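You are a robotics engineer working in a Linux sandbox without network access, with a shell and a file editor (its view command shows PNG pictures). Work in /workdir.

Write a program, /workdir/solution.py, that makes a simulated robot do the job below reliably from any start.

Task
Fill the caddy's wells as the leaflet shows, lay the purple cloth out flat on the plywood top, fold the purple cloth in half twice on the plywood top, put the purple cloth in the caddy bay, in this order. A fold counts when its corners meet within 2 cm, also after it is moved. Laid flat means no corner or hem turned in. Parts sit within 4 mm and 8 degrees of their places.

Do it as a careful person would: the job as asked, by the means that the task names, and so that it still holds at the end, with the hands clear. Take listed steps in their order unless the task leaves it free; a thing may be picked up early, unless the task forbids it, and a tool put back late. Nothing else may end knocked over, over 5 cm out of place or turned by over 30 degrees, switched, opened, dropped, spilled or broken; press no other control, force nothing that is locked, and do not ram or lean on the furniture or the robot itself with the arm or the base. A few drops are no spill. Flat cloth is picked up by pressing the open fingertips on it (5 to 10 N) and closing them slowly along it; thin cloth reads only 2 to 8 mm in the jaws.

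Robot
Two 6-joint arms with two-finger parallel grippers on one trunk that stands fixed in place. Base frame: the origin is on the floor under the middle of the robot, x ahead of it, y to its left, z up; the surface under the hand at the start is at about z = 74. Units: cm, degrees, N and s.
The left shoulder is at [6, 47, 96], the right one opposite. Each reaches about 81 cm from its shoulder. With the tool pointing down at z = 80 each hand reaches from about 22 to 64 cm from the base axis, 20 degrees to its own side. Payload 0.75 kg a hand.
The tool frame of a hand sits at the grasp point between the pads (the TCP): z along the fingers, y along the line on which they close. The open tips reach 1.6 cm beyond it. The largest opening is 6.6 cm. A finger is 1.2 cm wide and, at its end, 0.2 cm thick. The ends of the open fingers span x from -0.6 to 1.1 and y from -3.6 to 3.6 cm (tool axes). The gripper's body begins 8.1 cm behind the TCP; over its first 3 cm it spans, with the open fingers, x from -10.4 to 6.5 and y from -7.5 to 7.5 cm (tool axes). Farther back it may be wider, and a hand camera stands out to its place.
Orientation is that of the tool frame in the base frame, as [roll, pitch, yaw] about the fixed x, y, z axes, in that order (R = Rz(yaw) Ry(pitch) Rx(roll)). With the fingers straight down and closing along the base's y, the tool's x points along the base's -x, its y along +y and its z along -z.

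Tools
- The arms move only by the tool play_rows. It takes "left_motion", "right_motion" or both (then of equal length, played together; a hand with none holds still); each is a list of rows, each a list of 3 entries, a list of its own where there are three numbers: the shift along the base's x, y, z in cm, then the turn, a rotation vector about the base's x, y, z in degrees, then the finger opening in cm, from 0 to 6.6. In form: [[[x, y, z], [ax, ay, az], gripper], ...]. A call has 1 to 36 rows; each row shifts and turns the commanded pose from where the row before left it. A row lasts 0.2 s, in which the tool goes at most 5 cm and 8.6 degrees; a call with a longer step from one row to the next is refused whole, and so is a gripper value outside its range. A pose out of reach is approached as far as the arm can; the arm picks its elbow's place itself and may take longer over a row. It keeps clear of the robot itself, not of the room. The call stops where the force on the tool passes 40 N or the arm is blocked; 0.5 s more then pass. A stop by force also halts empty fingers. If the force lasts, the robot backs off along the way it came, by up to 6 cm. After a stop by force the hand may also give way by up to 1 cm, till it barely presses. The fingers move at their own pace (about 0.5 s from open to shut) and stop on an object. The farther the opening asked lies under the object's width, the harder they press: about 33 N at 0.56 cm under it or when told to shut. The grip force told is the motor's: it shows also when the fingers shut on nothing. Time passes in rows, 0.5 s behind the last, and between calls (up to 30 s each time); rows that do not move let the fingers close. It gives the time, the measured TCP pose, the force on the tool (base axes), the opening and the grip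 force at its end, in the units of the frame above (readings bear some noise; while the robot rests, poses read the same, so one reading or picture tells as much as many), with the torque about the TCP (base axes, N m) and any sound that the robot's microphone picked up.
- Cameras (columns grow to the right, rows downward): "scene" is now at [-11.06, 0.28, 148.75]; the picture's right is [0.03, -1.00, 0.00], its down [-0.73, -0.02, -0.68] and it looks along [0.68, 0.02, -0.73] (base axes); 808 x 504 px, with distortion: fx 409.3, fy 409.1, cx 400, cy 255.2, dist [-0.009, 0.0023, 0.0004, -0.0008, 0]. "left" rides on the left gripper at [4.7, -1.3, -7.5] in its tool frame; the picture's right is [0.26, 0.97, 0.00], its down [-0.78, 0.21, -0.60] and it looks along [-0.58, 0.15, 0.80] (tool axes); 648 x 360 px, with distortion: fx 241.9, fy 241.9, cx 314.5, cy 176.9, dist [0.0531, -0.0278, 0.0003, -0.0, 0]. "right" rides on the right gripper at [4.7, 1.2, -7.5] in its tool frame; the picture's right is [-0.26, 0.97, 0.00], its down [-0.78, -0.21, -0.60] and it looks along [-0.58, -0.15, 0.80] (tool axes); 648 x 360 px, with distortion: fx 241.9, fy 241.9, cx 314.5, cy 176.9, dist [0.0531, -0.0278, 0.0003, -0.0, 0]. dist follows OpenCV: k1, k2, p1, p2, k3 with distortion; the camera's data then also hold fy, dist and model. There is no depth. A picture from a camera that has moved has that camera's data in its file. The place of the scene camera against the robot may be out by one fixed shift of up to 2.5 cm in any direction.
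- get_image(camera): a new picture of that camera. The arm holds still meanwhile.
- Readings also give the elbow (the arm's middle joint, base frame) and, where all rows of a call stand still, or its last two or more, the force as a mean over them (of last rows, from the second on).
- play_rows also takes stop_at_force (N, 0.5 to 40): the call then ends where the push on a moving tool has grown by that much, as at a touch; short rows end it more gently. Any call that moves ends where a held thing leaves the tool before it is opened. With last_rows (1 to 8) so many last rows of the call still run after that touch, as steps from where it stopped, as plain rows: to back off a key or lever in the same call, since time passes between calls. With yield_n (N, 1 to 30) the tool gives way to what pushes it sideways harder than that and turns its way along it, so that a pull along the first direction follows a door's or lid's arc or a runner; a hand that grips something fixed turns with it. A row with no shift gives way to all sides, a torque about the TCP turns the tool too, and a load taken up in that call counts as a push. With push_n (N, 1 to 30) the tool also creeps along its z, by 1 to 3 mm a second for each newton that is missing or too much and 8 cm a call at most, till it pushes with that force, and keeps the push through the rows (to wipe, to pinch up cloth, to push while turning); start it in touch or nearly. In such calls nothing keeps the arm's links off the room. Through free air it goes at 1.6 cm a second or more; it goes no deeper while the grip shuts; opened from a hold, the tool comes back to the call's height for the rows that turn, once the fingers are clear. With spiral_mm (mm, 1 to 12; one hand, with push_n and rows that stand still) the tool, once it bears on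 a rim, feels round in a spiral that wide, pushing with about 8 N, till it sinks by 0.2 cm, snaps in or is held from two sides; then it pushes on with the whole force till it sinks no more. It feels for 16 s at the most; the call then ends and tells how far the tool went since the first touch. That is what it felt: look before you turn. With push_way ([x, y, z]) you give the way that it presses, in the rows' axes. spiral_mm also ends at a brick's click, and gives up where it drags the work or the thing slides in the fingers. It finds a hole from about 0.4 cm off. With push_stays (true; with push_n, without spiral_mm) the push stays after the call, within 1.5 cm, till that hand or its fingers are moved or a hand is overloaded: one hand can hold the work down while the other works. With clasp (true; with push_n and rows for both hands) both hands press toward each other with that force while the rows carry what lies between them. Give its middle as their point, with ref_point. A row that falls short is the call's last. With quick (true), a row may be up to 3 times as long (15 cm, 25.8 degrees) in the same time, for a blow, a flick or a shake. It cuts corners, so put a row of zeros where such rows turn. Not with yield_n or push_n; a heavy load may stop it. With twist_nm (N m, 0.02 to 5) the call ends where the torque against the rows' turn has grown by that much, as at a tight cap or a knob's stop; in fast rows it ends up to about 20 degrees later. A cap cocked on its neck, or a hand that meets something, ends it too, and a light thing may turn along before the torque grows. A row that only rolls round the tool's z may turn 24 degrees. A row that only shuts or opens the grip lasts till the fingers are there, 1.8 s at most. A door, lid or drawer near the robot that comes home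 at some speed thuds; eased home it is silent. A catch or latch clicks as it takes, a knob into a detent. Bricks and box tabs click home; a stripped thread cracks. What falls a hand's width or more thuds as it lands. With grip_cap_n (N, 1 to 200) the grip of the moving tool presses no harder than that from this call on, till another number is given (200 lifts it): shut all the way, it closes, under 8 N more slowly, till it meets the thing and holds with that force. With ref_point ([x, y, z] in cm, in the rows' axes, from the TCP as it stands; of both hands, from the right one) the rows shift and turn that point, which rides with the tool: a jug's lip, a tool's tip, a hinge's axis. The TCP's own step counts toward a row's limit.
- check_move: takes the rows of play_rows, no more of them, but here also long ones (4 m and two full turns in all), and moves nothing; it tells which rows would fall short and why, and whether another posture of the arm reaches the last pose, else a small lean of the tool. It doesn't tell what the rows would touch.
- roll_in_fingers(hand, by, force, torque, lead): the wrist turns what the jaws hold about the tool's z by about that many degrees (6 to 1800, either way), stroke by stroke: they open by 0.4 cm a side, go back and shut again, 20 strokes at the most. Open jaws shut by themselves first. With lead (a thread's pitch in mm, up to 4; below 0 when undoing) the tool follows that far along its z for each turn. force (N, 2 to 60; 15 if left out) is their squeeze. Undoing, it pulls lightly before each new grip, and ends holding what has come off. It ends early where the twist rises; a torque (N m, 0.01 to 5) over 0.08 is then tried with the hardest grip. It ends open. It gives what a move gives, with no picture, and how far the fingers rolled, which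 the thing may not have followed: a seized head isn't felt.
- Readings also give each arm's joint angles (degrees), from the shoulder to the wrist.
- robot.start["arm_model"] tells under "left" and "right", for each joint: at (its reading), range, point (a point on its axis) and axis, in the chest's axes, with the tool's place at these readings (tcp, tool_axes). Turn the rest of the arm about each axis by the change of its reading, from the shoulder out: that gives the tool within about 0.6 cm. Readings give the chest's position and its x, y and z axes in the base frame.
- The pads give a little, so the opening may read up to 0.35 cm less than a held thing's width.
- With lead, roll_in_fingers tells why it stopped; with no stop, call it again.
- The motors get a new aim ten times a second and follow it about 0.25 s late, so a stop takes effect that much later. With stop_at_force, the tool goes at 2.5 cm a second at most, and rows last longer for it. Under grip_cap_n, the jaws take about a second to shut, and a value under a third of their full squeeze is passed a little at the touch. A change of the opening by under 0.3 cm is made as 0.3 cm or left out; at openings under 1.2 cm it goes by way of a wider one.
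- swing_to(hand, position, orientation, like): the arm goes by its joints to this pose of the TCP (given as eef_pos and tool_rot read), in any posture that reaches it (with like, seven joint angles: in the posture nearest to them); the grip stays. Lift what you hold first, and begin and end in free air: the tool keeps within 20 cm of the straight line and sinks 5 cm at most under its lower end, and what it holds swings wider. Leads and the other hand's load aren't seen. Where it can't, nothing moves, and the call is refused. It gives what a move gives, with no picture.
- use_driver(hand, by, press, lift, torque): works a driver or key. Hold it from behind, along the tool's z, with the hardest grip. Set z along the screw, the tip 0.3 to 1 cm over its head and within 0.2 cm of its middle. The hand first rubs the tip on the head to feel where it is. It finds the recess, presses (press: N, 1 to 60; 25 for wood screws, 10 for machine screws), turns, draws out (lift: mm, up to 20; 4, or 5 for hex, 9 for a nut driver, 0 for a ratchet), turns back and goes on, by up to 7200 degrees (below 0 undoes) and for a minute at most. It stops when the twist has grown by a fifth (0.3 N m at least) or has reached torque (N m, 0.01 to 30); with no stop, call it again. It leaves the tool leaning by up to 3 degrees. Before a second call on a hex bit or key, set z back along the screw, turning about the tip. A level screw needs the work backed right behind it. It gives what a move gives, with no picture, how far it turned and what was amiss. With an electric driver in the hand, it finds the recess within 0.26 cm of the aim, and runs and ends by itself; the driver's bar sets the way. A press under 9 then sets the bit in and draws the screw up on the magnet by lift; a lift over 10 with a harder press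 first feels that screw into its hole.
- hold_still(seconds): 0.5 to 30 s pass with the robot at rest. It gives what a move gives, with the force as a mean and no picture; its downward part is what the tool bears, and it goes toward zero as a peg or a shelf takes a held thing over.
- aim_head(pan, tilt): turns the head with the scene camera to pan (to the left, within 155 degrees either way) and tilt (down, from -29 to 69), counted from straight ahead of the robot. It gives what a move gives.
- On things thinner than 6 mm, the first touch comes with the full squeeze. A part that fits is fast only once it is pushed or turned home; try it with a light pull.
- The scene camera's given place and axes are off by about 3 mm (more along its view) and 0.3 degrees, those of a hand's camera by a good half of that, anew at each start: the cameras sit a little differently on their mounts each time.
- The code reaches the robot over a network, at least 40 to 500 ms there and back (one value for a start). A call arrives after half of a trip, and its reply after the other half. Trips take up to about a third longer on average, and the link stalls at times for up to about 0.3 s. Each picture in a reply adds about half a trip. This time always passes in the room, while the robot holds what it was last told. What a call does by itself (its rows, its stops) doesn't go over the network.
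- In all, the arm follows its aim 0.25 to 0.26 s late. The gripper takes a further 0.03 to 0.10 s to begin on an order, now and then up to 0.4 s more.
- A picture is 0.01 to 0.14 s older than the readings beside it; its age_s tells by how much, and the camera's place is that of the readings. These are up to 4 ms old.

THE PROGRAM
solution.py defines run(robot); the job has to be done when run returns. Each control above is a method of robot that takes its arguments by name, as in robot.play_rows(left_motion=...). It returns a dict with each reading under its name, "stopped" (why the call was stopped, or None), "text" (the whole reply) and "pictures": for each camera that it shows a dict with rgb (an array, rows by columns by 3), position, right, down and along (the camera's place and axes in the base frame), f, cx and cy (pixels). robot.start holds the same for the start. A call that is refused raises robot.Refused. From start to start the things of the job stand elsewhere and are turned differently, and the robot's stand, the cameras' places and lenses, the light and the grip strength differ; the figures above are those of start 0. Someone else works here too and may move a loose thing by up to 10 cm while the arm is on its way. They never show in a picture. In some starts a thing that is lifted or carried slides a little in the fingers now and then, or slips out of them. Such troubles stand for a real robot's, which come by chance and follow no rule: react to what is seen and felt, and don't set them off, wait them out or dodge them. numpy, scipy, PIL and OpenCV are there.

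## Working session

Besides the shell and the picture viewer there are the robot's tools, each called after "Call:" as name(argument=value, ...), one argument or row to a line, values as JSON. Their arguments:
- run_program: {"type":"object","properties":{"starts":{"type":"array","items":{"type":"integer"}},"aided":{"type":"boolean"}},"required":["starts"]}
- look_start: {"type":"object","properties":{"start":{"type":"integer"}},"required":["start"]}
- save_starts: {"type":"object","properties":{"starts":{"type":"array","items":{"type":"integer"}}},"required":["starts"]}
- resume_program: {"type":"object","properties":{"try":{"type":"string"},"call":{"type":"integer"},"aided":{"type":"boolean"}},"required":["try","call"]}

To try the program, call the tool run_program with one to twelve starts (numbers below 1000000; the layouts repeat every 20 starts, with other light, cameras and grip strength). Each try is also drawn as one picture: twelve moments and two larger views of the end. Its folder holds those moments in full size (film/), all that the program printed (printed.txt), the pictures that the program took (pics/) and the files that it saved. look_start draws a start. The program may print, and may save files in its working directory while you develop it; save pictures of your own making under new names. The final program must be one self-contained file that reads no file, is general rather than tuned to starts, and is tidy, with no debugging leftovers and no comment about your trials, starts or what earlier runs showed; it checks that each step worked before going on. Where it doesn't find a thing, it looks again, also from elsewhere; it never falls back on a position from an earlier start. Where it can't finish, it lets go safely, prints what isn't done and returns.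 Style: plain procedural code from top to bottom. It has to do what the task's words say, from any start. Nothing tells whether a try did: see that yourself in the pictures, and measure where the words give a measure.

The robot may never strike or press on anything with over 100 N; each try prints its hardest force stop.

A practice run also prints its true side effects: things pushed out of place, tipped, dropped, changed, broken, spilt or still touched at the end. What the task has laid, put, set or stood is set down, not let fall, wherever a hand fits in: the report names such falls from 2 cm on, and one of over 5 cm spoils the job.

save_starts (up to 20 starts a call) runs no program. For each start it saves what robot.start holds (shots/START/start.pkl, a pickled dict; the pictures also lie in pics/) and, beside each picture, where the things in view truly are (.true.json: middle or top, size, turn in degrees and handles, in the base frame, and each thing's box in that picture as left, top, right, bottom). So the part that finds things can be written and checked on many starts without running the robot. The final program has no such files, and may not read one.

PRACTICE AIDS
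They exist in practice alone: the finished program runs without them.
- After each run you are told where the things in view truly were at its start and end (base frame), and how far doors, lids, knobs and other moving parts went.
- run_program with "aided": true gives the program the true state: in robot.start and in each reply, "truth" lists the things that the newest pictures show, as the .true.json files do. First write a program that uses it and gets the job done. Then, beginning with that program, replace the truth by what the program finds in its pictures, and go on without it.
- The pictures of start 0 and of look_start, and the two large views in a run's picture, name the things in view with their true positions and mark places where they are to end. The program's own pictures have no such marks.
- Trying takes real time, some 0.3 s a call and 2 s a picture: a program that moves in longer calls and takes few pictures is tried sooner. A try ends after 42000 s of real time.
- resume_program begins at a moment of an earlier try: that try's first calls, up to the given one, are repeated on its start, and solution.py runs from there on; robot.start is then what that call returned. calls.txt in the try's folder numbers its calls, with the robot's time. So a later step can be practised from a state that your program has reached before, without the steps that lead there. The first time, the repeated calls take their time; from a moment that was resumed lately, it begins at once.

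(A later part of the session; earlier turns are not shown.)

```bash
cd /workdir && cat src/touch.py src/fold.py
```

```text
# ------------------------------------------------------ touching the cloth

THINNEST_HOLD, NEAREST_X, PINCH_OPENING, SHOVE_OPENING = 0.08, 27.0, 6.0, 4.0
DOWNWARD = [0, 0, -1]


def fingertips(job, hand):
    pos, rot = tool_pose(job, hand)
    return pos + rot @ TIP


def holds_cloth(job, hands):
    return all(job[hand]["opening"] > THINNEST_HOLD for hand in hands)


def tip_pose(job, xy, height, rot):
    """The pose with the fingertips' lower edge at this height over the top."""
    return at_height(xy, job["table"] + height + 0.5 * abs(rot[2, 0])) - rot @ TIP, rot


def reaching_pose(job, hand, xy, height, rot):
    """The same, with the tool leaning to or from the shoulder as far as the arm's reach demands."""
    axis = np.cross(at_height(unit(xy - SHOULDER[hand][:2]), 0), UP)
    best = (-np.inf,)
    for lean in sorted(range(-30, 88, 3), key=abs):
        pose = tip_pose(job, xy, height, rot_vec(axis * lean) @ rot)
        best = max(best, (joint_margin(joints_at(job, hand, *pose)), pose), key=lambda choice: choice[0])
        if best[0] > 1:
            break
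    return best[1]


def awkwardness(job, hand, pose, opening):
    """Grows as a pose on the top gets near the joints' bounds, or the hand near anything but the cloth."""
    q = joints_at(job, hand, *pose)
    if joint_margin(q) < -2:
        return 200 - joint_margin(q)
    points = pose[0] + hand_points(opening) @ pose[1].T
    body = points[-len(BODY_POINTS):]
    room = min(clearance(job, points).min(), caddy_distance(job, points).min(),
               np.maximum(body[:, 2] - job["table"], -inside_top(job, body)).min() - 1)
    return (0.03 * abs(q[5]) + 15 * max(0, 0.5 - joint_margin(q)) + 60 * max(0, 0.8 - room)
            + 4 * max(0, PLATFORM[1][0] - points[:, 0].min()))


def pinch_rot(job, hand, xy, azimuth, swings=(0,)):
    """The cost and the orientation of the best pinch at xy; it raises a ridge along azimuth, or one of the swings from it."""
    best = (np.inf,)
    for cost, swing, tilt in sorted((0.6 * abs(wrap(swing, 180)) + 0.5 * abs(tilt), swing, tilt)
                                    for swing in swings for tilt in range(-32, 41, 4)):
        if cost < best[0]:
            rot = tool_rot(azimuth + swing, tilt)
            best = min(best, (cost + awkwardness(job, hand, tip_pose(job, xy, 0, rot), FULL_OPEN), rot), key=lambda choice: choice[0])
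    return best


def touch_down(job, poses, opening, tolerance):
    """Lower the open fingertips to just over these poses, again and again until they are true along their line of closing."""
    move_together(job, {hand: [raised(backed(pose, 2), 3)] for hand, pose in poses.items()}, dict.fromkeys(poses, opening), rest=1)
    aims = dict(poses)
    for _ in range(4):
        move_together(job, {hand: [raised(pose, 2), raised(pose, 0.6)] for hand, pose in aims.items()}, step=1.5, rest=2)
        misses = {hand: tool_pose(job, hand)[0] - pose[0] for hand, pose in poses.items()}
        note("touch", [miss.round(2).tolist() for miss in misses.values()])
        if all(abs(misses[hand] @ pose[1][:, 1]) < tolerance and np.linalg.norm(misses[hand][:2]) < 4 * tolerance for hand, pose in poses.items()):
            break
        aims = {hand: (pos - 0.8 * misses[hand] * [1, 1, 0], rot) for hand, (pos, rot) in aims.items()}


def stroke(job, hands, force, goal):
    """Press the fingertips on the cloth and open or close them slowly along it."""
    opening = job[hands[0]]["grip"]
    grips = [opening] * (1 + force // 4) + list(np.linspace(opening, goal, 2 + int(abs(opening - goal)))) + [goal]
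    rows = [(np.zeros(3), np.zeros(3), grip) for grip in grips]
    play_together(job, dict.fromkeys(hands, rows), push_n=force, push_way=DOWNWARD, grip_cap_n=200)


def gather(job, hands, force):
    """Pinch up the cloth between the open fingertips. Gives whether they hold it."""
    stroke(job, hands, force, 0.0)
    if any(job[hand]["opening"] > 1.5 for hand in hands):
        play_together(job, dict.fromkeys(hands, still_rows(0, 2)))
    note("gathered", [(fingertips(job, h).round(2).tolist(), job[h]["opening"], job[h]["force"].tolist()) for h in hands])
    return holds_cloth(job, hands)


def carry(job, paths, **options):
    """Move hands that hold the cloth, going on where only a part of it has slid out. Gives whether they still hold it."""
    for _ in range(4):
        if not move_together(job, paths, **options) or not holds_cloth(job, paths):
            break
        hand = next(iter(paths))
        places = np.array([pos for pos, _ in paths[hand]])
        far = np.linalg.norm(places - tool_pose(job, hand)[0], axis=1)
        near = int(np.argmin(far))
        passed = near + 1 < len(far) and far[near + 1] < np.linalg.norm(places[near + 1] - places[near])
        paths = {hand: path[near + passed:] for hand, path in paths.items()}
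    note("carried", [(fingertips(job, h).round(1).tolist(), job[h]["opening"]) for h in paths])
    return holds_cloth(job, paths)


def let_go(job, hands, way, opening):
    """Open the fingers a little and draw them off the cloth, upward and along way."""
    play_together(job, {hand: still_rows(opening, 2) for hand in hands})
    poses = {hand: aimed_pose(job, hand) for hand in hands}
    paths = {hand: [reaching_pose(job, hand, (pos + rot @ TIP)[:2] + way * far, (pos + rot @ TIP)[2] - job["table"] + high, rot)
                    for far, high in ((0.5, 2.2), (1.5, 5), (1.5, 10))] for hand, (pos, rot) in poses.items()}
    if move_together(job, paths, step=2.5):
        move_together(job, {hand: path[-1:] for hand, path in paths.items()}, step=2.5)


def slide(job, start, end):
    """Press the left hand's shut fingers on the cloth at start and draw it along the top to end."""
    places = np.linspace(start, end, 4)
    paths = [[reaching_pose(job, "left", xy, 0.1, tool_rot(azimuth)) for xy in places] for azimuth in range(-120, 121, 30)]
    path = min(paths, key=lambda poses: sum(awkwardness(job, "left", pose, 0) for pose in poses))
    cross_to(job, "left", reaching_pose(job, "left", start, 7, path[0][1]), 0)
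    move(job, "left", [raised(path[0], 2.5), path[0]], step=2.5)
    move(job, "left", [path[0]] * 2 + path, step=2.8, rest=1, push_n=6, push_way=DOWNWARD)
    note("slid", fingertips(job, "left") - at_height(end, job["table"]))
    pos, rot = aimed_pose(job, "left")
    move(job, "left", [reaching_pose(job, "left", (pos + rot @ TIP)[:2], height, rot) for height in (3, 9)])


def shove(job, start, yaw, swing, end, back=0.0):
    """Press the left hand's open fingertips on the cloth at start, turn it by swing and push it to end, and then back by so much."""
    azimuths = [yaw + 90 + flip + np.linspace(0, swing, 2 + int(abs(swing) / 40)) for flip in (0, -180)]
    paths = [[tip_pose(job, start, 0.3, tool_rot(azimuth)) for azimuth in turn] + [tip_pose(job, end, 0.3, tool_rot(turn[-1]))]
             for turn in azimuths]
    path = min(paths, key=lambda poses: sum(awkwardness(job, "left", pose, SHOVE_OPENING) for pose in poses))
    pressing = {"step": 2.2, "turn": 8.3, "rest": 2, "push_n": 12, "push_way": DOWNWARD}
    cross_to(job, "left", raised(path[0], 6), SHOVE_OPENING)
    move(job, "left", [raised(path[0], 2.5), path[0]], step=2.5, rest=1)
    goal = fingertips(job, "left")[:2] + end - start
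    move(job, "left", [path[0]] * 3 + path, **pressing)
    short = at_height(goal - fingertips(job, "left")[:2], 0)
    if abs(short[1]) > 0.2:
        pos, rot = aimed_pose(job, "left")
        move(job, "left", [(pos + short, rot)], **pressing)
    note("shoved", short, goal - fingertips(job, "left")[:2], vec_rot(tool_pose(job, "left")[1] @ path[-1][1].T))
    if back:
        _flaps(job, "over", ["left"], 0, True)  # DEV
        pos, rot = aimed_pose(job, "left")
        move(job, "left", [(pos - [0, back, 0], rot)], **pressing)
    pose = aimed_pose(job, "left")
    move(job, "left", [raised(pose, 3), raised(pose, 8)])


# --------------------------------------------------------- folding the cloth

# A cloth pinched on its line of symmetry hangs folded in half, and stays so when it is drawn out along the top.
HALF = CLOTH_SIDE / 2
SIDES = {"left": 1, "right": -1}
# The way of the fingertips in such a lay: how far short of its end, and how high.
LAYING = ((22, 15), (20, 10.5), (13, 7.5), (3.5, 3.4), (1.0, 2.2), (0, 1.0))


def hem_pinches(job, middle, yaw):
    """For each hand the cost and the orientation of a pinch at the middle of the hem on its side."""
    return {hand: pinch_rot(job, hand, middle + direction(yaw + 90) * side * (HALF - 1.5), yaw + 90, (0, -8, 8, -16))
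            for hand, side in SIDES.items()}


def place_cost(job, middle, yaw):
    corners = np.c_[box_corners(middle, yaw, (CLOTH_SIDE, CLOTH_SIDE)), [job["table"]] * 4]
    hem = np.linspace(corners[2], corners[3], 12)
    return (sum(cost for cost, _ in hem_pinches(job, middle, yaw).values()) + 0.3 * abs(yaw)
            + 3 * max(0, near_edge(job) - corners[:, 0].min()) ** 2 + 0.5 * max(0, job["top"][:, 0].min() + 1 - corners[:, 0].min())
            + 20 * max(0, 1 - caddy_distance(job, hem).min()))


def folding_place(job):
    """The middle and yaw at which the flat cloth is best reached by both hands, with a little room for error, and its cost."""
    first = np.array([near_edge(job) - 1, caddy_point(job["caddy"], 0, CADDY_HALF[1], 0)[1]]) + HALF
    costs = {(x, y): place_cost(job, first + (x, y), 0) for x in range(-1, 11) for y in range(1, 8)}
    spots = [(np.mean([costs[x + dx, y + dy] for dx in (-1, 0, 1) for dy in (-1, 0, 1)]), x, y) for x in range(10) for y in range(2, 7)]
    _, x, y = min(spots)
    return first + (x, y), 0.0, costs[x, y]


def ready_to_fold(job, middle, yaw, goal):
    cost = place_cost(job, middle, yaw)
    note("place", middle - goal[0], yaw, cost, goal[2])
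    return cost < goal[2] + 9


def edge_along(points, axis, expected, across, span):
    """Where on an axis an edge lies, read within span of a place across it, from the points nearest to that; nan if it isn't seen."""
    off = np.abs(points[:, 1 - axis] - across)
    near = np.flatnonzero((np.abs(points[:, axis] - expected) < 2.0) & (off < span))
    return np.median(points[near[np.argsort(off[near])[:32]], axis]) if len(near) >= 8 else np.nan


def hem_middle(job, hand, middle, yaw, rot):
    """The place for this hand's pinch, between the near and the far hem as its own camera sees them; None if it doesn't."""
    side = SIDES[hand]
    outline, seen, _ = close_outline(job, hand, middle + direction(yaw + 90) * (1.5 + side * 11.5), 28, rot)
    points = turned(outline[seen] - middle, -yaw)
    near, far = (edge_along(points, 0, end * (HALF - 0.3), side * 12, 16) for end in (-1, 1))
    hems = np.array([edge_along(points, 1, side * HALF, end * 6, 6) for end in (-1, 1)])
    note("hem", hand, near, far, hems, "width", far - near)
    if not (np.isfinite(far - near) and np.isfinite(hems).any()):
        return None
    return middle + turned([(near + far) / 2 + job["v"]["bias1"], np.nanmean(hems) - side * (job["v"]["inset1"] + 1.2 * abs(rot[2, 0]))], yaw)


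def uneven(job, hand, yaw):
    """By how much the far corner lies farther from this hand's pinch than the near one; 0 if they aren't both in view."""
    outline, seen, _ = outline_in_hand(job, hand)
    points = turned(outline - fingertips(job, hand)[:2], -yaw) * [1, SIDES[hand]]
    corners = [np.argmax(points @ [end, 0.5] - 99 * (points[:, 1] < -4)) for end in (-1, 1)] if seen.any() else []
    note("uneven", hand, [(points[k].round(2).tolist(), bool(seen[k])) for k in corners])
    return points[corners, 0].sum() if corners and seen[corners].all() else 0.0


def pinch_hems(job, middle, yaw, rots):
    """Pinch the middles of the left and the right hem, anew if the cloth gathers unevenly. Gives the two places, or None."""
    for tries_left in (2, 1, 0):
        spots = {hand: hem_middle(job, hand, middle, yaw, rots[hand]) for hand in ("right", "left")}
        if any(spot is None for spot in spots.values()):
            return None
        _spots(job, spots)  # DEV
        poses = {hand: tip_pose(job, spots[hand], 0, rots[hand]) for hand in HANDS}
        touch_down(job, poses, PINCH_OPENING, 0.12)
        held = gather(job, HANDS, job["v"]["force1"])
        _flaps(job, "gathered 1", HANDS, yaw)  # DEV
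        spots = {hand: (spots[hand] + fingertips(job, hand)[:2]) / 2 for hand in HANDS}
        held = held and carry(job, {hand: [tip_pose(job, spots[hand], 3.5, rots[hand])] for hand in HANDS}, step=2, rest=2)
        _flaps(job, "tent 1", HANDS, yaw)  # DEV
        if held and max(abs(uneven(job, hand, yaw)) for hand in HANDS) < (job["v"]["even"] if tries_left else np.inf):
            return spots
        move_together(job, {hand: [raised(pose, 0.2)] for hand, pose in poses.items()}, step=1.5)
        stroke(job, HANDS, 10, FULL_OPEN)
        move_together(job, {hand: [raised(pose, 2), raised(backed(pose, 2), 4)] for hand, pose in poses.items()}, step=2)
        _flaps(job, "spread 1", HANDS, yaw)  # DEV
    return None


def fold_once(job, middle, yaw):
    """Fold the flat cloth in half with both hands. Gives whether they held it to the end."""
    rots = {hand: rot for hand, (_, rot) in hem_pinches(job, middle, yaw).items()}
    spots = pinch_hems(job, middle, yaw, rots)
    held = spots is not None
    if held:
        line = spots["left"] - spots["right"]
        centre, half = (spots["left"] + spots["right"]) / 2, np.linalg.norm(line) / 2 + 0.15
        end = np.array([max(NEAREST_X + 2.5 + abs(rots["right"][2, 0]), near_edge(job) + 2.5), centre[1] + 1])
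        stops = [(centre, heading(line), 15)] + [(end + [short, 0], 90, height) for short, height in LAYING]
        paths = {hand: [reaching_pose(job, hand, xy + side * half * direction(along), height, rot_z(along - heading(line)) @ rots[hand])
                        for xy, along, height in stops] for hand, side in SIDES.items()}
        held = carry(job, {hand: path[:3] for hand, path in paths.items()}, step=2.8, rest=1)
        _flaps(job, "hang 1", HANDS, 0)  # DEV
        held = held and carry(job, {hand: path[3:] for hand, path in paths.items()}, step=2.2, rest=1)
        _flaps(job, "laid 1", HANDS, 0)  # DEV
        let_go(job, HANDS, 0.8 * direction(180), 2.0)
    park(job, "right")
    return held
```

```bash
cd /workdir && cat src/flatten.py src/clothsee.py
```

```text
# ------------------------------------------------- laying the cloth out flat

# Drawn along the top, the cloth rolls off the flaps that lie under its trailing side by this share of the way.
UNROLLING = 0.38
HOLD_INSET, ROOM_SIZE = 2.5, (100, 130)
ROOM_CORNER = np.array([0.0, -30.0])


def as_complex(points):
    return np.asarray(points, float) @ [1, 1j]


def room_maps(job, in_view=True):
    """Over a grid of the top: by how much each place is out of bounds for the cloth, and for the fingers that draw it."""
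    points = lattice(range(ROOM_SIZE[0]), range(ROOM_SIZE[1]), [0]) + at_height(ROOM_CORNER, job["table"])
    hidden = 0 if in_view else job["top"][:, 0].min() + 2.5 - near_edge(job)
    edge, leaflet = inside_top(job, points + [hidden, 0, 0]), leaflet_distance(job, points)
    caddy = box_distance(caddy_local(job, points)[:, :2], -np.array(CADDY_HALF), CADDY_HALF)
    reach = np.linalg.norm((points - SHOULDER["left"])[:, :2], axis=1)
    parts = box_distance(caddy_local(job, points)[:, :2], (BAY_END, -CADDY_HALF[1]), CADDY_HALF)
    for_cloth = np.max([0.5 - edge, 1.5 - caddy, 2.5 - leaflet], 0)
    for_fingers = np.max([4.5 - edge, 4 - caddy, 7 - parts, 7 - leaflet, reach - 65, 25 - reach, NEAREST_X - points[:, 0]], 0)
    return [np.maximum(excess, 0).reshape(ROOM_SIZE) for excess in (for_cloth, for_fingers)]


def excess_at(room, places):
    x, y = places.real - ROOM_CORNER[0] + 0.5, places.imag - ROOM_CORNER[1] + 0.5
    return room[np.clip(x.astype(int), 0, ROOM_SIZE[0] - 1), np.clip(y.astype(int), 0, ROOM_SIZE[1] - 1)]


def holds_on(outline):
    """Places near the cloth's rim for a finger, and for every fifth degree sixteen of them that would push little cloth ahead."""
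    places = outline - HOLD_INSET * normals_of(outline, 8)
    places = np.vstack([places[::3]] + [tip["xy"] + direction(tip["inward"]) * HOLD_INSET / math.sin(math.radians(max(tip["angle"], 50) / 2))
                                        for tip in tips_of(outline) for _ in range(3)])
    places = places[depths_in(outline, places) > HOLD_INSET - 0.5]
    ways = np.array([direction(way) for way in range(0, 360, 5)])
    ahead = depths_in(outline[::4], (places[:, None] + 7.5 * ways).reshape(-1, 2)).reshape(-1, len(ways))
    pushed = ndimage.maximum_filter1d(ahead, 17, mode="wrap")
    table = []
    for way, excess in zip(ways, pushed.T):
        fit = np.flatnonzero(excess <= max(0, excess.min()))
        fit = fit[np.argsort(places[fit] @ turned(way, 90))]
        table.append(fit[np.linspace(0, len(fit) - 1, 16).round().astype(int)])
    return places, np.array(table)


def cloth_model(job, outline, was_flat, within=1.2):
    """The cloth as the planner sees it: rim points with their normals and what they lack, and holds, all from its middle.

    The robot's platform hides the near strip of the top; a cloth that was flat is taken to be so there."""
    seen = (outline[:, 0] > PLATFORM[1][0] + 6) | (inside_top(job, outline) > 1.2)
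    squares = squares_for(outline, seen)
    lacks = np.array([ndimage.uniform_filter1d(lacks_of(outline, *square), 3, mode="wrap") for square in squares])
    lack = np.where(lacks.max(0) > np.where(seen, within, 12 if was_flat else 2), lacks.max(0), 0)
    if not lack.any():
        corners = box_corners(*squares[0], (CLOTH_SIDE, CLOTH_SIDE))
        outline = np.linspace(corners, np.roll(corners, -1, 0), 120, endpoint=False, axis=1).reshape(-1, 2)
        lack, lacks = np.zeros(len(outline)), np.zeros((1, len(outline)))
    middle = middle_of(outline)
    rank = 10 * lack + np.linalg.norm(outline - middle, axis=1)
    picks = [group[np.argmax(rank[group])] for group in np.array_split(np.arange(len(outline)), 30)]
    places, table = holds_on(outline)
    rim, normal, holds = as_complex(outline[picks] - middle), as_complex(normals_of(outline)[picks]), as_complex(places - middle)
    under = (rim - holds[:, None]) / normal
    over_flap = np.abs(under - np.clip(under.real, 0, lacks[0, picks])) < 1.8
    pinned = (over_flap & (lacks[0, picks] > 2)) @ ((normal[:, None] / normal).real > 0.7)
    return {"middle": as_complex(middle), "square": squares[0], "lacks": lack, "rim": rim, "normal": normal, "lack": lack[picks],
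            "holds": holds, "table": table, "beside": np.argmin(np.abs(under), 1), "unrolling": UNROLLING * np.where(pinned, 0.3, 1),
            "spread": 11.5 * (area_of(outline) / CLOTH_SIDE ** 2) ** 0.25}


def tried_slides(cloth, rooms, goal, period, plans):
    """The cost of each plan of three slides (heading against the cloth, choice of hold, length), and each slide's ends and spin."""
    count = len(plans)
    middle, spin = np.full(count, cloth["middle"]), np.ones(count, complex)
    opened, cost, ends = np.zeros((count, len(cloth["rim"]))), np.zeros(count), []
    wanted = np.where(cloth["lack"] > 0, 1.2 * cloth["lack"] + 1.2, 0)
    for weight, (way, choice, length) in zip((1, 1, 2), plans.transpose(1, 2, 0)):
        index = cloth["table"][np.round(way / 5).astype(int) % 72, np.clip(choice * 16, 0, 15).astype(int)]
        length = np.where(length > 2, length, 0)
        rim = cloth["rim"] + cloth["normal"] * np.minimum(opened, cloth["lack"])
        hold = cloth["holds"][index] + (rim - cloth["rim"])[np.arange(count), cloth["beside"][index]]
        pull, start = spin * np.exp(1j * np.radians(way)), middle + spin * hold
        off, first, travel = np.angle(spin * hold / pull), spin, 0
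        for share in (1 / 3, 2 / 3, 1):
            before, facing = middle[:, None] + spin[:, None] * rim, spin[:, None] * cloth["normal"]
            swung = 2 * np.arctan(np.tan(off / 2) * np.exp(-share * length * np.abs(hold) / (np.abs(hold) ** 2 + cloth["spread"] ** 2)))
            finger, spin = start + pull * length * share, first * np.exp(1j * (swung - off))
            middle = finger - spin * hold
            after = middle[:, None] + spin[:, None] * rim
            travel = travel - ((after - before) * facing.conj()).real
            outside = excess_at(rooms[0], after).max(1)
            cost += 0.15 * outside + 0.15 * outside ** 2 + 10 * (length > 0) * excess_at(rooms[1], finger)
        opened += cloth["unrolling"][index] * np.maximum(travel - 3, 0)
        left = np.sqrt(np.maximum(wanted - opened, 0)).sum(1)
        astray = (np.abs(middle + spin * (as_complex(cloth["square"][0]) - cloth["middle"]) - as_complex(goal[0]))
                  + 0.3 * np.abs(wrap(cloth["square"][1] + np.degrees(np.angle(spin)) - goal[1], period)))
        cost += (length > 0) * (0.5 + 0.02 * length + 10 * excess_at(rooms[1], start))
        cost += weight * (left + 0.02 * astray) if wanted.any() else astray * (0.1 if weight == 1 else 1.0)
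        ends.append(np.c_[start, finger, spin])
    return cost + 1000 * (plans[:, 0, 2] <= 2), ends


def best_slide(job, cloth, goal, period=90):
    """Start, end and spin of the first slide of the best plan, which is bred from random ones."""
    rooms, chance = room_maps(job, cloth["lacks"].any()), np.random.default_rng(int(10 * job["time"]))
    plans = chance.random((15000, 3, 3)) * [360, 1, 40] - [0, 0, 4]
    plans[::2, 2, 2] = plans[::4, 1, 2] = 0
    for width in (1.0, 1.0, 0.7, 0.7, 0.5, 0.3, 0.2, 0.1):
        parents = plans[np.argsort(tried_slides(cloth, rooms, goal, period, plans)[0])[:int(30 + 400 * width)]]
        plans = parents[chance.integers(len(parents), size=5000)]
        plans += chance.normal(size=plans.shape) * [20, 0.25, 5] * width * (chance.random((5000, 3, 1)) < 0.7)
        fresh = chance.random((5000, 3)) < 0.15 * width
        plans[fresh] = chance.random((fresh.sum(), 3)) * [360, 1, 40] - [0, 0, 4]
        plans = np.vstack([parents, plans])
    cost, ends = tried_slides(cloth, rooms, goal, period, plans)
    job["plan"] = [e[np.argmin(cost)] for e in ends]  # DEV
    note("plan", cost.min(), [e.round(0).tolist() for e in job["plan"]])
    start, end, spin = ends[0][np.argmin(cost)]
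    return np.array([start.real, start.imag]), np.array([end.real, end.imag]), np.angle(spin, deg=True)


def closer_tip(job, tip):
    """The tip of the cloth as the left hand's camera sees it; None if there is none near its place."""
    rot = pinch_rot(job, "left", tip["xy"], tip["inward"], range(0, 360, 30))[1]
    outline, seen, _ = close_outline(job, "left", tip["xy"], 21, rot)
    tips = [(np.linalg.norm(near["xy"] - tip["xy"]) + abs(wrap(near["inward"] - tip["inward"])) / 20 + near["angle"] / 50, near)
            for near in (tips_of(outline, 3, 150) if seen.any() else []) if seen[near["index"]]]
    cost, near = min(tips, key=lambda choice: choice[0], default=(np.inf, None))
    note("closer", cost, near and near["xy"] - tip["xy"])
    return near if cost < 12 else None


def pinch_tip(job, tip):
    """Pinch the cloth just inside a tip, wider and farther in each time. Gives the hand's orientation if it holds, else None."""
    inward = direction(tip["inward"])
    cost, rot = pinch_rot(job, "left", tip["xy"] + 3 * inward, tip["inward"], range(0, 360, 15))
    for opening in (4.6, 5.6, FULL_OPEN) if cost < 90 else ():
        pose = tip_pose(job, tip["xy"] + inward * (opening / 2 + 0.6), 0, rot)
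        move(job, "left", [raised(pose, 4), raised(pose, 0.2)], opening, step=3)
        if gather(job, ["left"], 6):
            return rot
        move(job, "left", [raised(pose, 3)])
    move(job, "left", [raised(aimed_pose(job, "left"), 6)], FULL_OPEN)
    return None


def hang_and_lay(job, tip):
    """Lift the cloth by a tip till it hangs free, and draw it out on the top with its flaps underneath. Gives where the tip was left."""
    tip = closer_tip(job, tip)
    rot = None if tip is None else pinch_tip(job, tip)
    if rot is None:
        return None
    azimuth = wrap(180 + heading(-rot[:, 0]) - tip["inward"])
    way = direction(0 if abs(azimuth) <= 90 else 180)
    laying = tool_rot(wrap(azimuth, 180))
    middle = np.array([np.clip(job["top"][:, 0].min() + 24, 47, 53), job["top"][:, 1].max() - 15])
    path = [reaching_pose(job, "left", fingertips(job, "left")[:2], 16, rot)]
    path += [reaching_pose(job, "left", middle + way * far, height, laying) for far, height in ((-23.5, 39), (-4.5, 21), (14.5, 3), (17.5, 1))]
    note("lay", way, middle, [round(joint_margin(joints_at(job, "left", *p))) for p in path])
    held = carry(job, {"left": path}, step=4.2)
    if held and job["v"]["spread"]:
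        move(job, "left", [reaching_pose(job, "left", middle + way * 18, 0.2, laying)])
        stroke(job, ["left"], 6, job["v"]["spread"])
    let_go(job, ["left"], way, max(3.5, job["left"]["grip"]))
    return middle + 17.5 * way if held else None


def best_tip(job, outline, last, aside):
    """The tip to lift the cloth by: sharp, within reach, and far from where it was last held or else from its middle.

    With aside, it is the one farthest from the cloth's longest chord instead."""
    anchor = middle_of(outline) - 3 if last is None else last
    room, tips = room_maps(job)[1], tips_of(outline, bluntest=175)
    first = outline[np.argmax(np.linalg.norm(outline - middle_of(outline), axis=1))]
    across = turned(unit(outline[np.argmax(np.linalg.norm(outline - first, axis=1))] - first), 90)
    return max(tips, key=lambda tip: (2 * abs((tip["xy"] - first) @ across) if aside else np.linalg.norm(tip["xy"] - anchor))
               - tip["angle"] / 20 - 3 * excess_at(room, as_complex([tip["xy"] + 3 * direction(tip["inward"])]))[0])


def tuck_of(outline, lacks, aim):
    """Of the stretches of the rim that are turned in, the one that faces most nearly toward aim: its heading, middle and width."""
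    normals, ways = as_complex(normals_of(outline)), np.arange(0, 360, 3)
    shares = np.exp(-(wrap(np.angle(normals, deg=True) - ways[:, None]) / 15) ** 2) * lacks ** 2
    weights = shares.sum(1)
    peaks = np.flatnonzero((weights == ndimage.maximum_filter1d(weights, 15, mode="wrap")) & (weights > 0.4 * weights.max()))
    share = shares[peaks[np.argmin(np.abs(wrap(ways[peaks] - aim)))]]
    facing, middle = np.angle(share @ normals, deg=True), middle_of(outline)
    far = np.average(outline - middle, 0, share) @ direction(facing)
    return facing, middle + far * direction(facing), lacks[share > 0.2 * share.max()].max()


def open_over_edge(job, outline, aim):
    """Bring a tucked stretch of the rim to the top's left edge, let it drop open there, and draw the cloth back over the edge."""
    x = max(near_edge(job) + 24, 46)
    goal = np.array([x, left_edge(job, x) - 5])
    for _ in range(7):
        cloth = cloth_model(job, outline, False, 0.8)
        if not cloth["lack"].any():
            return
        aim, place, width = tuck_of(outline, cloth["lacks"], aim)
        note("tuck", aim, place, width, "goal", goal)
        if abs(wrap(aim - 90)) < 22 and np.linalg.norm(place - goal) < 6.5:
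            start = place - direction(aim) * (np.clip(width, 2, 5) + job["v"]["drop"] + 2.3)
            end = np.array([place[0], goal[1] + 5 - 2.3])
            shove(job, start, aim - 90, wrap(90 - aim), end, 4)
            opposite = end - [0, np.max((start - outline) @ direction(aim)) - 4]
            slide(job, opposite, opposite - [0, 20])
            return
        start, end, spin = best_slide(job, dict(cloth, lack=0 * cloth["lack"], square=(place, aim)), (goal, 90), 360)
        slide(job, start, end)
        aim, outline = aim + spin, look_at_cloth(job)
        if outline is None:
            return
        _see(job, area_of(outline) / 900, 0, -1)  # DEV


def iron_corner(job, corner, inward):
    """Pull out the creases at a corner: spread the fingertips on the cloth across it, and wipe its tip down. Gives whether it is in reach."""
    spot = corner + 4.3 * direction(inward)
    cost, rot = pinch_rot(job, "left", spot, inward, (0, 180, -15, 15, 165, 195))
    note("iron", corner, inward, cost)
    if cost > 90 or excess_at(room_maps(job)[1], as_complex([spot]))[0] > 2:
        return False
    pose = tip_pose(job, spot, 0.2, rot)
    cross_to(job, "left", raised(pose, 7), 3.8)
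    _flaps(job, "iron 0", ["left"], inward, True)  # DEV
    move(job, "left", [raised(pose, 2), pose], step=2.5)
    stroke(job, ["left"], 8, FULL_OPEN)
    move(job, "left", [raised(pose, 4)], step=2.5)
    _flaps(job, "iron 1", ["left"], inward, True)  # DEV
    wipe = [tip_pose(job, corner + far * direction(inward), height, rot) for far, height in ((4.3, 3), (3.8, 1.2), (1.6, 0.1))]
    move(job, "left", wipe[:1], 0, rest=2)
    move(job, "left", wipe[1:], step=1.2)
    play(job, "left", still_rows(0, 4), push_n=6, push_way=DOWNWARD)
    move(job, "left", [raised(wipe[-1], 3), raised(pose, 7)])
    _flaps(job, "iron 2", ["left"], inward, True)  # DEV
    return True


def creased_corner(outline, cloth):
    """The corner at which the cloth lacks a little, and the direction into the cloth from it; None if that isn't what it lacks."""
    corners = box_corners(*cloth["square"], (CLOTH_SIDE - 0.6,) * 2)
    distances = np.linalg.norm(corners - outline[np.argmax(cloth["lacks"])], axis=1)
    corner = corners[np.argmin(distances)]
    return (corner, heading(cloth["square"][0] - corner)) if distances.min() < 7 and cloth["lacks"].max() < 2.0 else None


def lay_flat(job, goal):
    """Open the cloth out and bring it to where it can be folded. Gives its middle and yaw there, or None."""
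    least, idle, lays, last, lack, cures = np.inf, 0, 0, None, np.inf, 0
    for _ in range(70):
        if job["time"] > DEV_LIMIT: return None  # DEV
        outline = look_at_cloth(job)
        if outline is None:
            return None
        share = area_of(outline) / CLOTH_SIDE ** 2
        span = 2 * cv2.minEnclosingCircle(outline.astype(np.float32))[1]
        _see(job, share, span, idle)  # DEV
        stuck = idle >= (2 if share < 0.55 else 4 if share < 0.7 else 7)
        if stuck or share < 0.28 or (0 <= lays < 3 and share < 0.55 and span < 37):
            last = hang_and_lay(job, best_tip(job, outline, last, stuck and share < 0.6))
            least, idle, lays, lack, cures = np.inf, 0, max(lays, 0) + 1, np.inf, 0
            continue
        cloth = cloth_model(job, outline, lack == 0, min(1.1 + 0.12 * cures, 1.35))
        lack = np.sqrt(cloth["lack"]).sum()
        note("lack", lack, cloth["lack"].max(), cloth["square"])
        if lack == 0 and ready_to_fold(job, *cloth["square"], goal):
            return cloth["square"]
        idle = 0 if lack < (0.88 if share > 0.6 else 0.94) * least or lack == 0 else idle + 1
        least, lays, last = min(least, lack), -1, None
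        if idle >= (1 if cures else 2) and share > 0.76 and cloth["lack"].max() < 6.5:
            corner = creased_corner(outline, cloth) if cures % 2 == 0 else None
            if not (corner and iron_corner(job, *corner)):
                open_over_edge(job, outline, -90 if cures else 90)
            cures += 1
        else:
            slide(job, *best_slide(job, cloth, goal)[:2])
    return None


# -------------------------------------------------------- seeing the cloth

CLOTH_SIDE = 30.0


def neutral_of(cam):
    """The camera's colour cast, read from the grey things in the picture."""
    values = tints(cam, 0)[::3, ::3].reshape(-1, 2)
    neutral = np.zeros(2)
    for width in (0.2, 0.12, 0.08):
        near = values[np.linalg.norm(values - neutral, axis=1) < width]
        if len(near) > 100:
            neutral = np.median(near, 0)
    return neutral.astype(np.float32)


def purple_mask(cam):
    """The pixels of the largest purple thing in the picture."""
    red, blue = np.moveaxis(tints(cam, neutral_of(cam)), 2, 0)
    loose = cv2.morphologyEx(((blue > 0.08) & (red > 0.03)).astype(np.uint8), cv2.MORPH_OPEN, np.ones((2, 2), np.uint8))
    loose = np.roll(loose, (-1, -1), (0, 1)) | loose
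    loose &= ((blue > 0.08) & (red > 0.03))
    count, labels = cv2.connectedComponents(cv2.morphologyEx(loose, cv2.MORPH_CLOSE, np.ones((3, 3), np.uint8)))
    sure = np.bincount(labels[(blue > 0.3) & (red > 0.14) & (red < blue + 0.15)], minlength=count)
    sure[0] = 0
    return ndimage.binary_fill_holes((sure > max(40, 0.15 * sure.max()))[labels]).astype(np.uint8)


def outline_of(cam, z):
    """The cloth's outline on the level plane z: points 0.25 cm apart, anticlockwise; None if it isn't in view."""
    smooth = cv2.GaussianBlur(cv2.resize(purple_mask(cam) * 255, None, fx=3, fy=3, interpolation=cv2.INTER_LINEAR), (0, 0), 1.2)
    contours, _ = cv2.findContours((smooth > 110).astype(np.uint8), cv2.RETR_EXTERNAL, cv2.CHAIN_APPROX_NONE)
    if not contours:
        return None
    points = on_plane(cam, (max(contours, key=cv2.contourArea)[:, 0] - 1) / 3, z)[:, :2]
    if cv2.contourArea(points.astype(np.float32), True) < 0:
        points = points[::-1]
    points = ndimage.gaussian_filter1d(points, 1.5, axis=0, mode="wrap")
    along = np.r_[0, np.cumsum(np.linalg.norm(np.roll(points, -1, 0) - points, axis=1))]
    steps = np.arange(0, along[-1], 0.25)
    return np.stack([np.interp(steps, along[:-1], points[:, k], period=along[-1]) for k in (0, 1)], 1)


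def area_of(outline):
    return cv2.contourArea(outline.astype(np.float32))


def middle_of(outline):
    moments = cv2.moments(outline.astype(np.float32))
    return np.array([moments["m10"], moments["m01"]]) / max(moments["m00"], 1e-6)


def tips_of(outline, arm=3.5, bluntest=142):
    """The outline's outward corners: place, opening angle and the direction into the cloth."""
    span = int(arm / 0.25)
    ahead, behind = np.roll(outline, -span, 0) - outline, np.roll(outline, span, 0) - outline
    angle = np.degrees(np.arctan2(ahead[:, 0] * behind[:, 1] - ahead[:, 1] * behind[:, 0], np.sum(ahead * behind, 1))) % 360
    found = np.flatnonzero((angle == ndimage.minimum_filter1d(angle, span + 1, mode="wrap")) & (angle < bluntest))
    return [{"xy": outline[k], "angle": float(angle[k]), "inward": heading(ahead[k]) + angle[k] / 2, "index": int(k)}
            for k in found]


def squares_for(outline, seen):
    """Where the cloth would lie with its flaps opened, as middles and yaws: the likeliest first, then those nearly as likely."""
    tangent = np.roll(outline, -4, 0) - np.roll(outline, 4, 0)
    tangent /= np.maximum(np.linalg.norm(tangent, axis=1, keepdims=True), 1e-6)
    half, found = CLOTH_SIDE / 2, []
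    for yaw in np.arange(-45, 45, 1.0):
        points, along = turned(outline, -yaw), np.abs(turned(tangent, -yaw))
        choices = []
        for values, slant in zip(points.T, along.T):
            shifts = np.array([values.min() + half, values.max() - half])[:, None] + np.outer([1, -1], np.arange(-0.2, 1.5, 0.1))
            beyond = np.abs(values - shifts[..., None]) - half
            on_hems = 0.25 * np.sum(np.exp(-(beyond / 0.7) ** 2) * (slant < 0.3) * seen - np.clip(beyond - 0.8, 0, 3), -1)
            choices.append([(merits.max(), tried[np.argmax(merits)]) for merits, tried in zip(on_hems, shifts)])
        found += [(a + b, yaw, x, y) for a, x in choices[0] for b, y in choices[1]]
    found.sort(reverse=True)
    return [(turned([x, y], yaw), yaw) for score, yaw, x, y in found
            if score > found[0][0] - 5 and not 0 < abs(wrap(yaw - found[0][1], 90)) < 5]


def normals_of(outline, span=12):
    ahead = np.roll(outline, -span, 0) - np.roll(outline, span, 0)
    return turned(ahead / np.maximum(np.linalg.norm(ahead, axis=1, keepdims=True), 1e-6), -90)


def lacks_of(outline, middle, yaw):
    """How far each point of the outline has to move outward to get to this square's hems."""
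    points, normals = turned(outline - middle, -yaw), turned(normals_of(outline), -yaw)
    return np.maximum(np.min((CLOTH_SIDE / 2 - np.sign(normals) * points) / np.maximum(np.abs(normals), 1e-3), 1), 0)


def depths_in(outline, points):
    contour = outline.astype(np.float32)
    return np.array([cv2.pointPolygonTest(contour, (float(x), float(y)), True) for x, y in points])


def look_at_cloth(job):
    """The cloth's outline as the head sees it with the hands out of the way; None if it isn't found."""
    rot = tool_rot(np.clip(heading(-aimed_pose(job, "left")[1][:, 0]), -60, 60))
    cross_to(job, "left", (PARK["left"] + [4, 0, -2], rot), rest=2)
    resync(job, ["left"])
    cam = scene_look(job)
    return outline_of(cam, job["table"] + 0.2)


def close_outline(job, hand, target, distance, rot):
    """The cloth's outline in the hand's camera, which looks at target; which of its points are true edges; and the picture."""
    poses = [viewing_pose(job, hand, at_height(target, job["table"]), distance, tool_rot(heading(-rot[:, 0]), tilt))
             for tilt in sorted(range(-30, 41, 5), key=abs)]
    cross_to(job, hand, max(poses, key=lambda pose: min(joint_margin(joints_at(job, hand, *pose)), 2)), FULL_OPEN, rest=2)
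    resync(job, [hand])
    return outline_in_hand(job, hand)


def outline_in_hand(job, hand):
    cam = hand_look(job, hand)
    outline = outline_of(cam, job["table"] + 0.2)
    if outline is None:
        return np.zeros((0, 2)), np.zeros(0, bool), cam
    cam["hidden"] = cv2.dilate(cam["hidden"], np.ones((7, 7), np.uint8))
    seen = visible(cam, project(cam, np.c_[outline, np.full(len(outline), job["table"] + 0.2)]))
    return outline, ndimage.minimum_filter1d(seen, 5, mode="wrap"), cam
```

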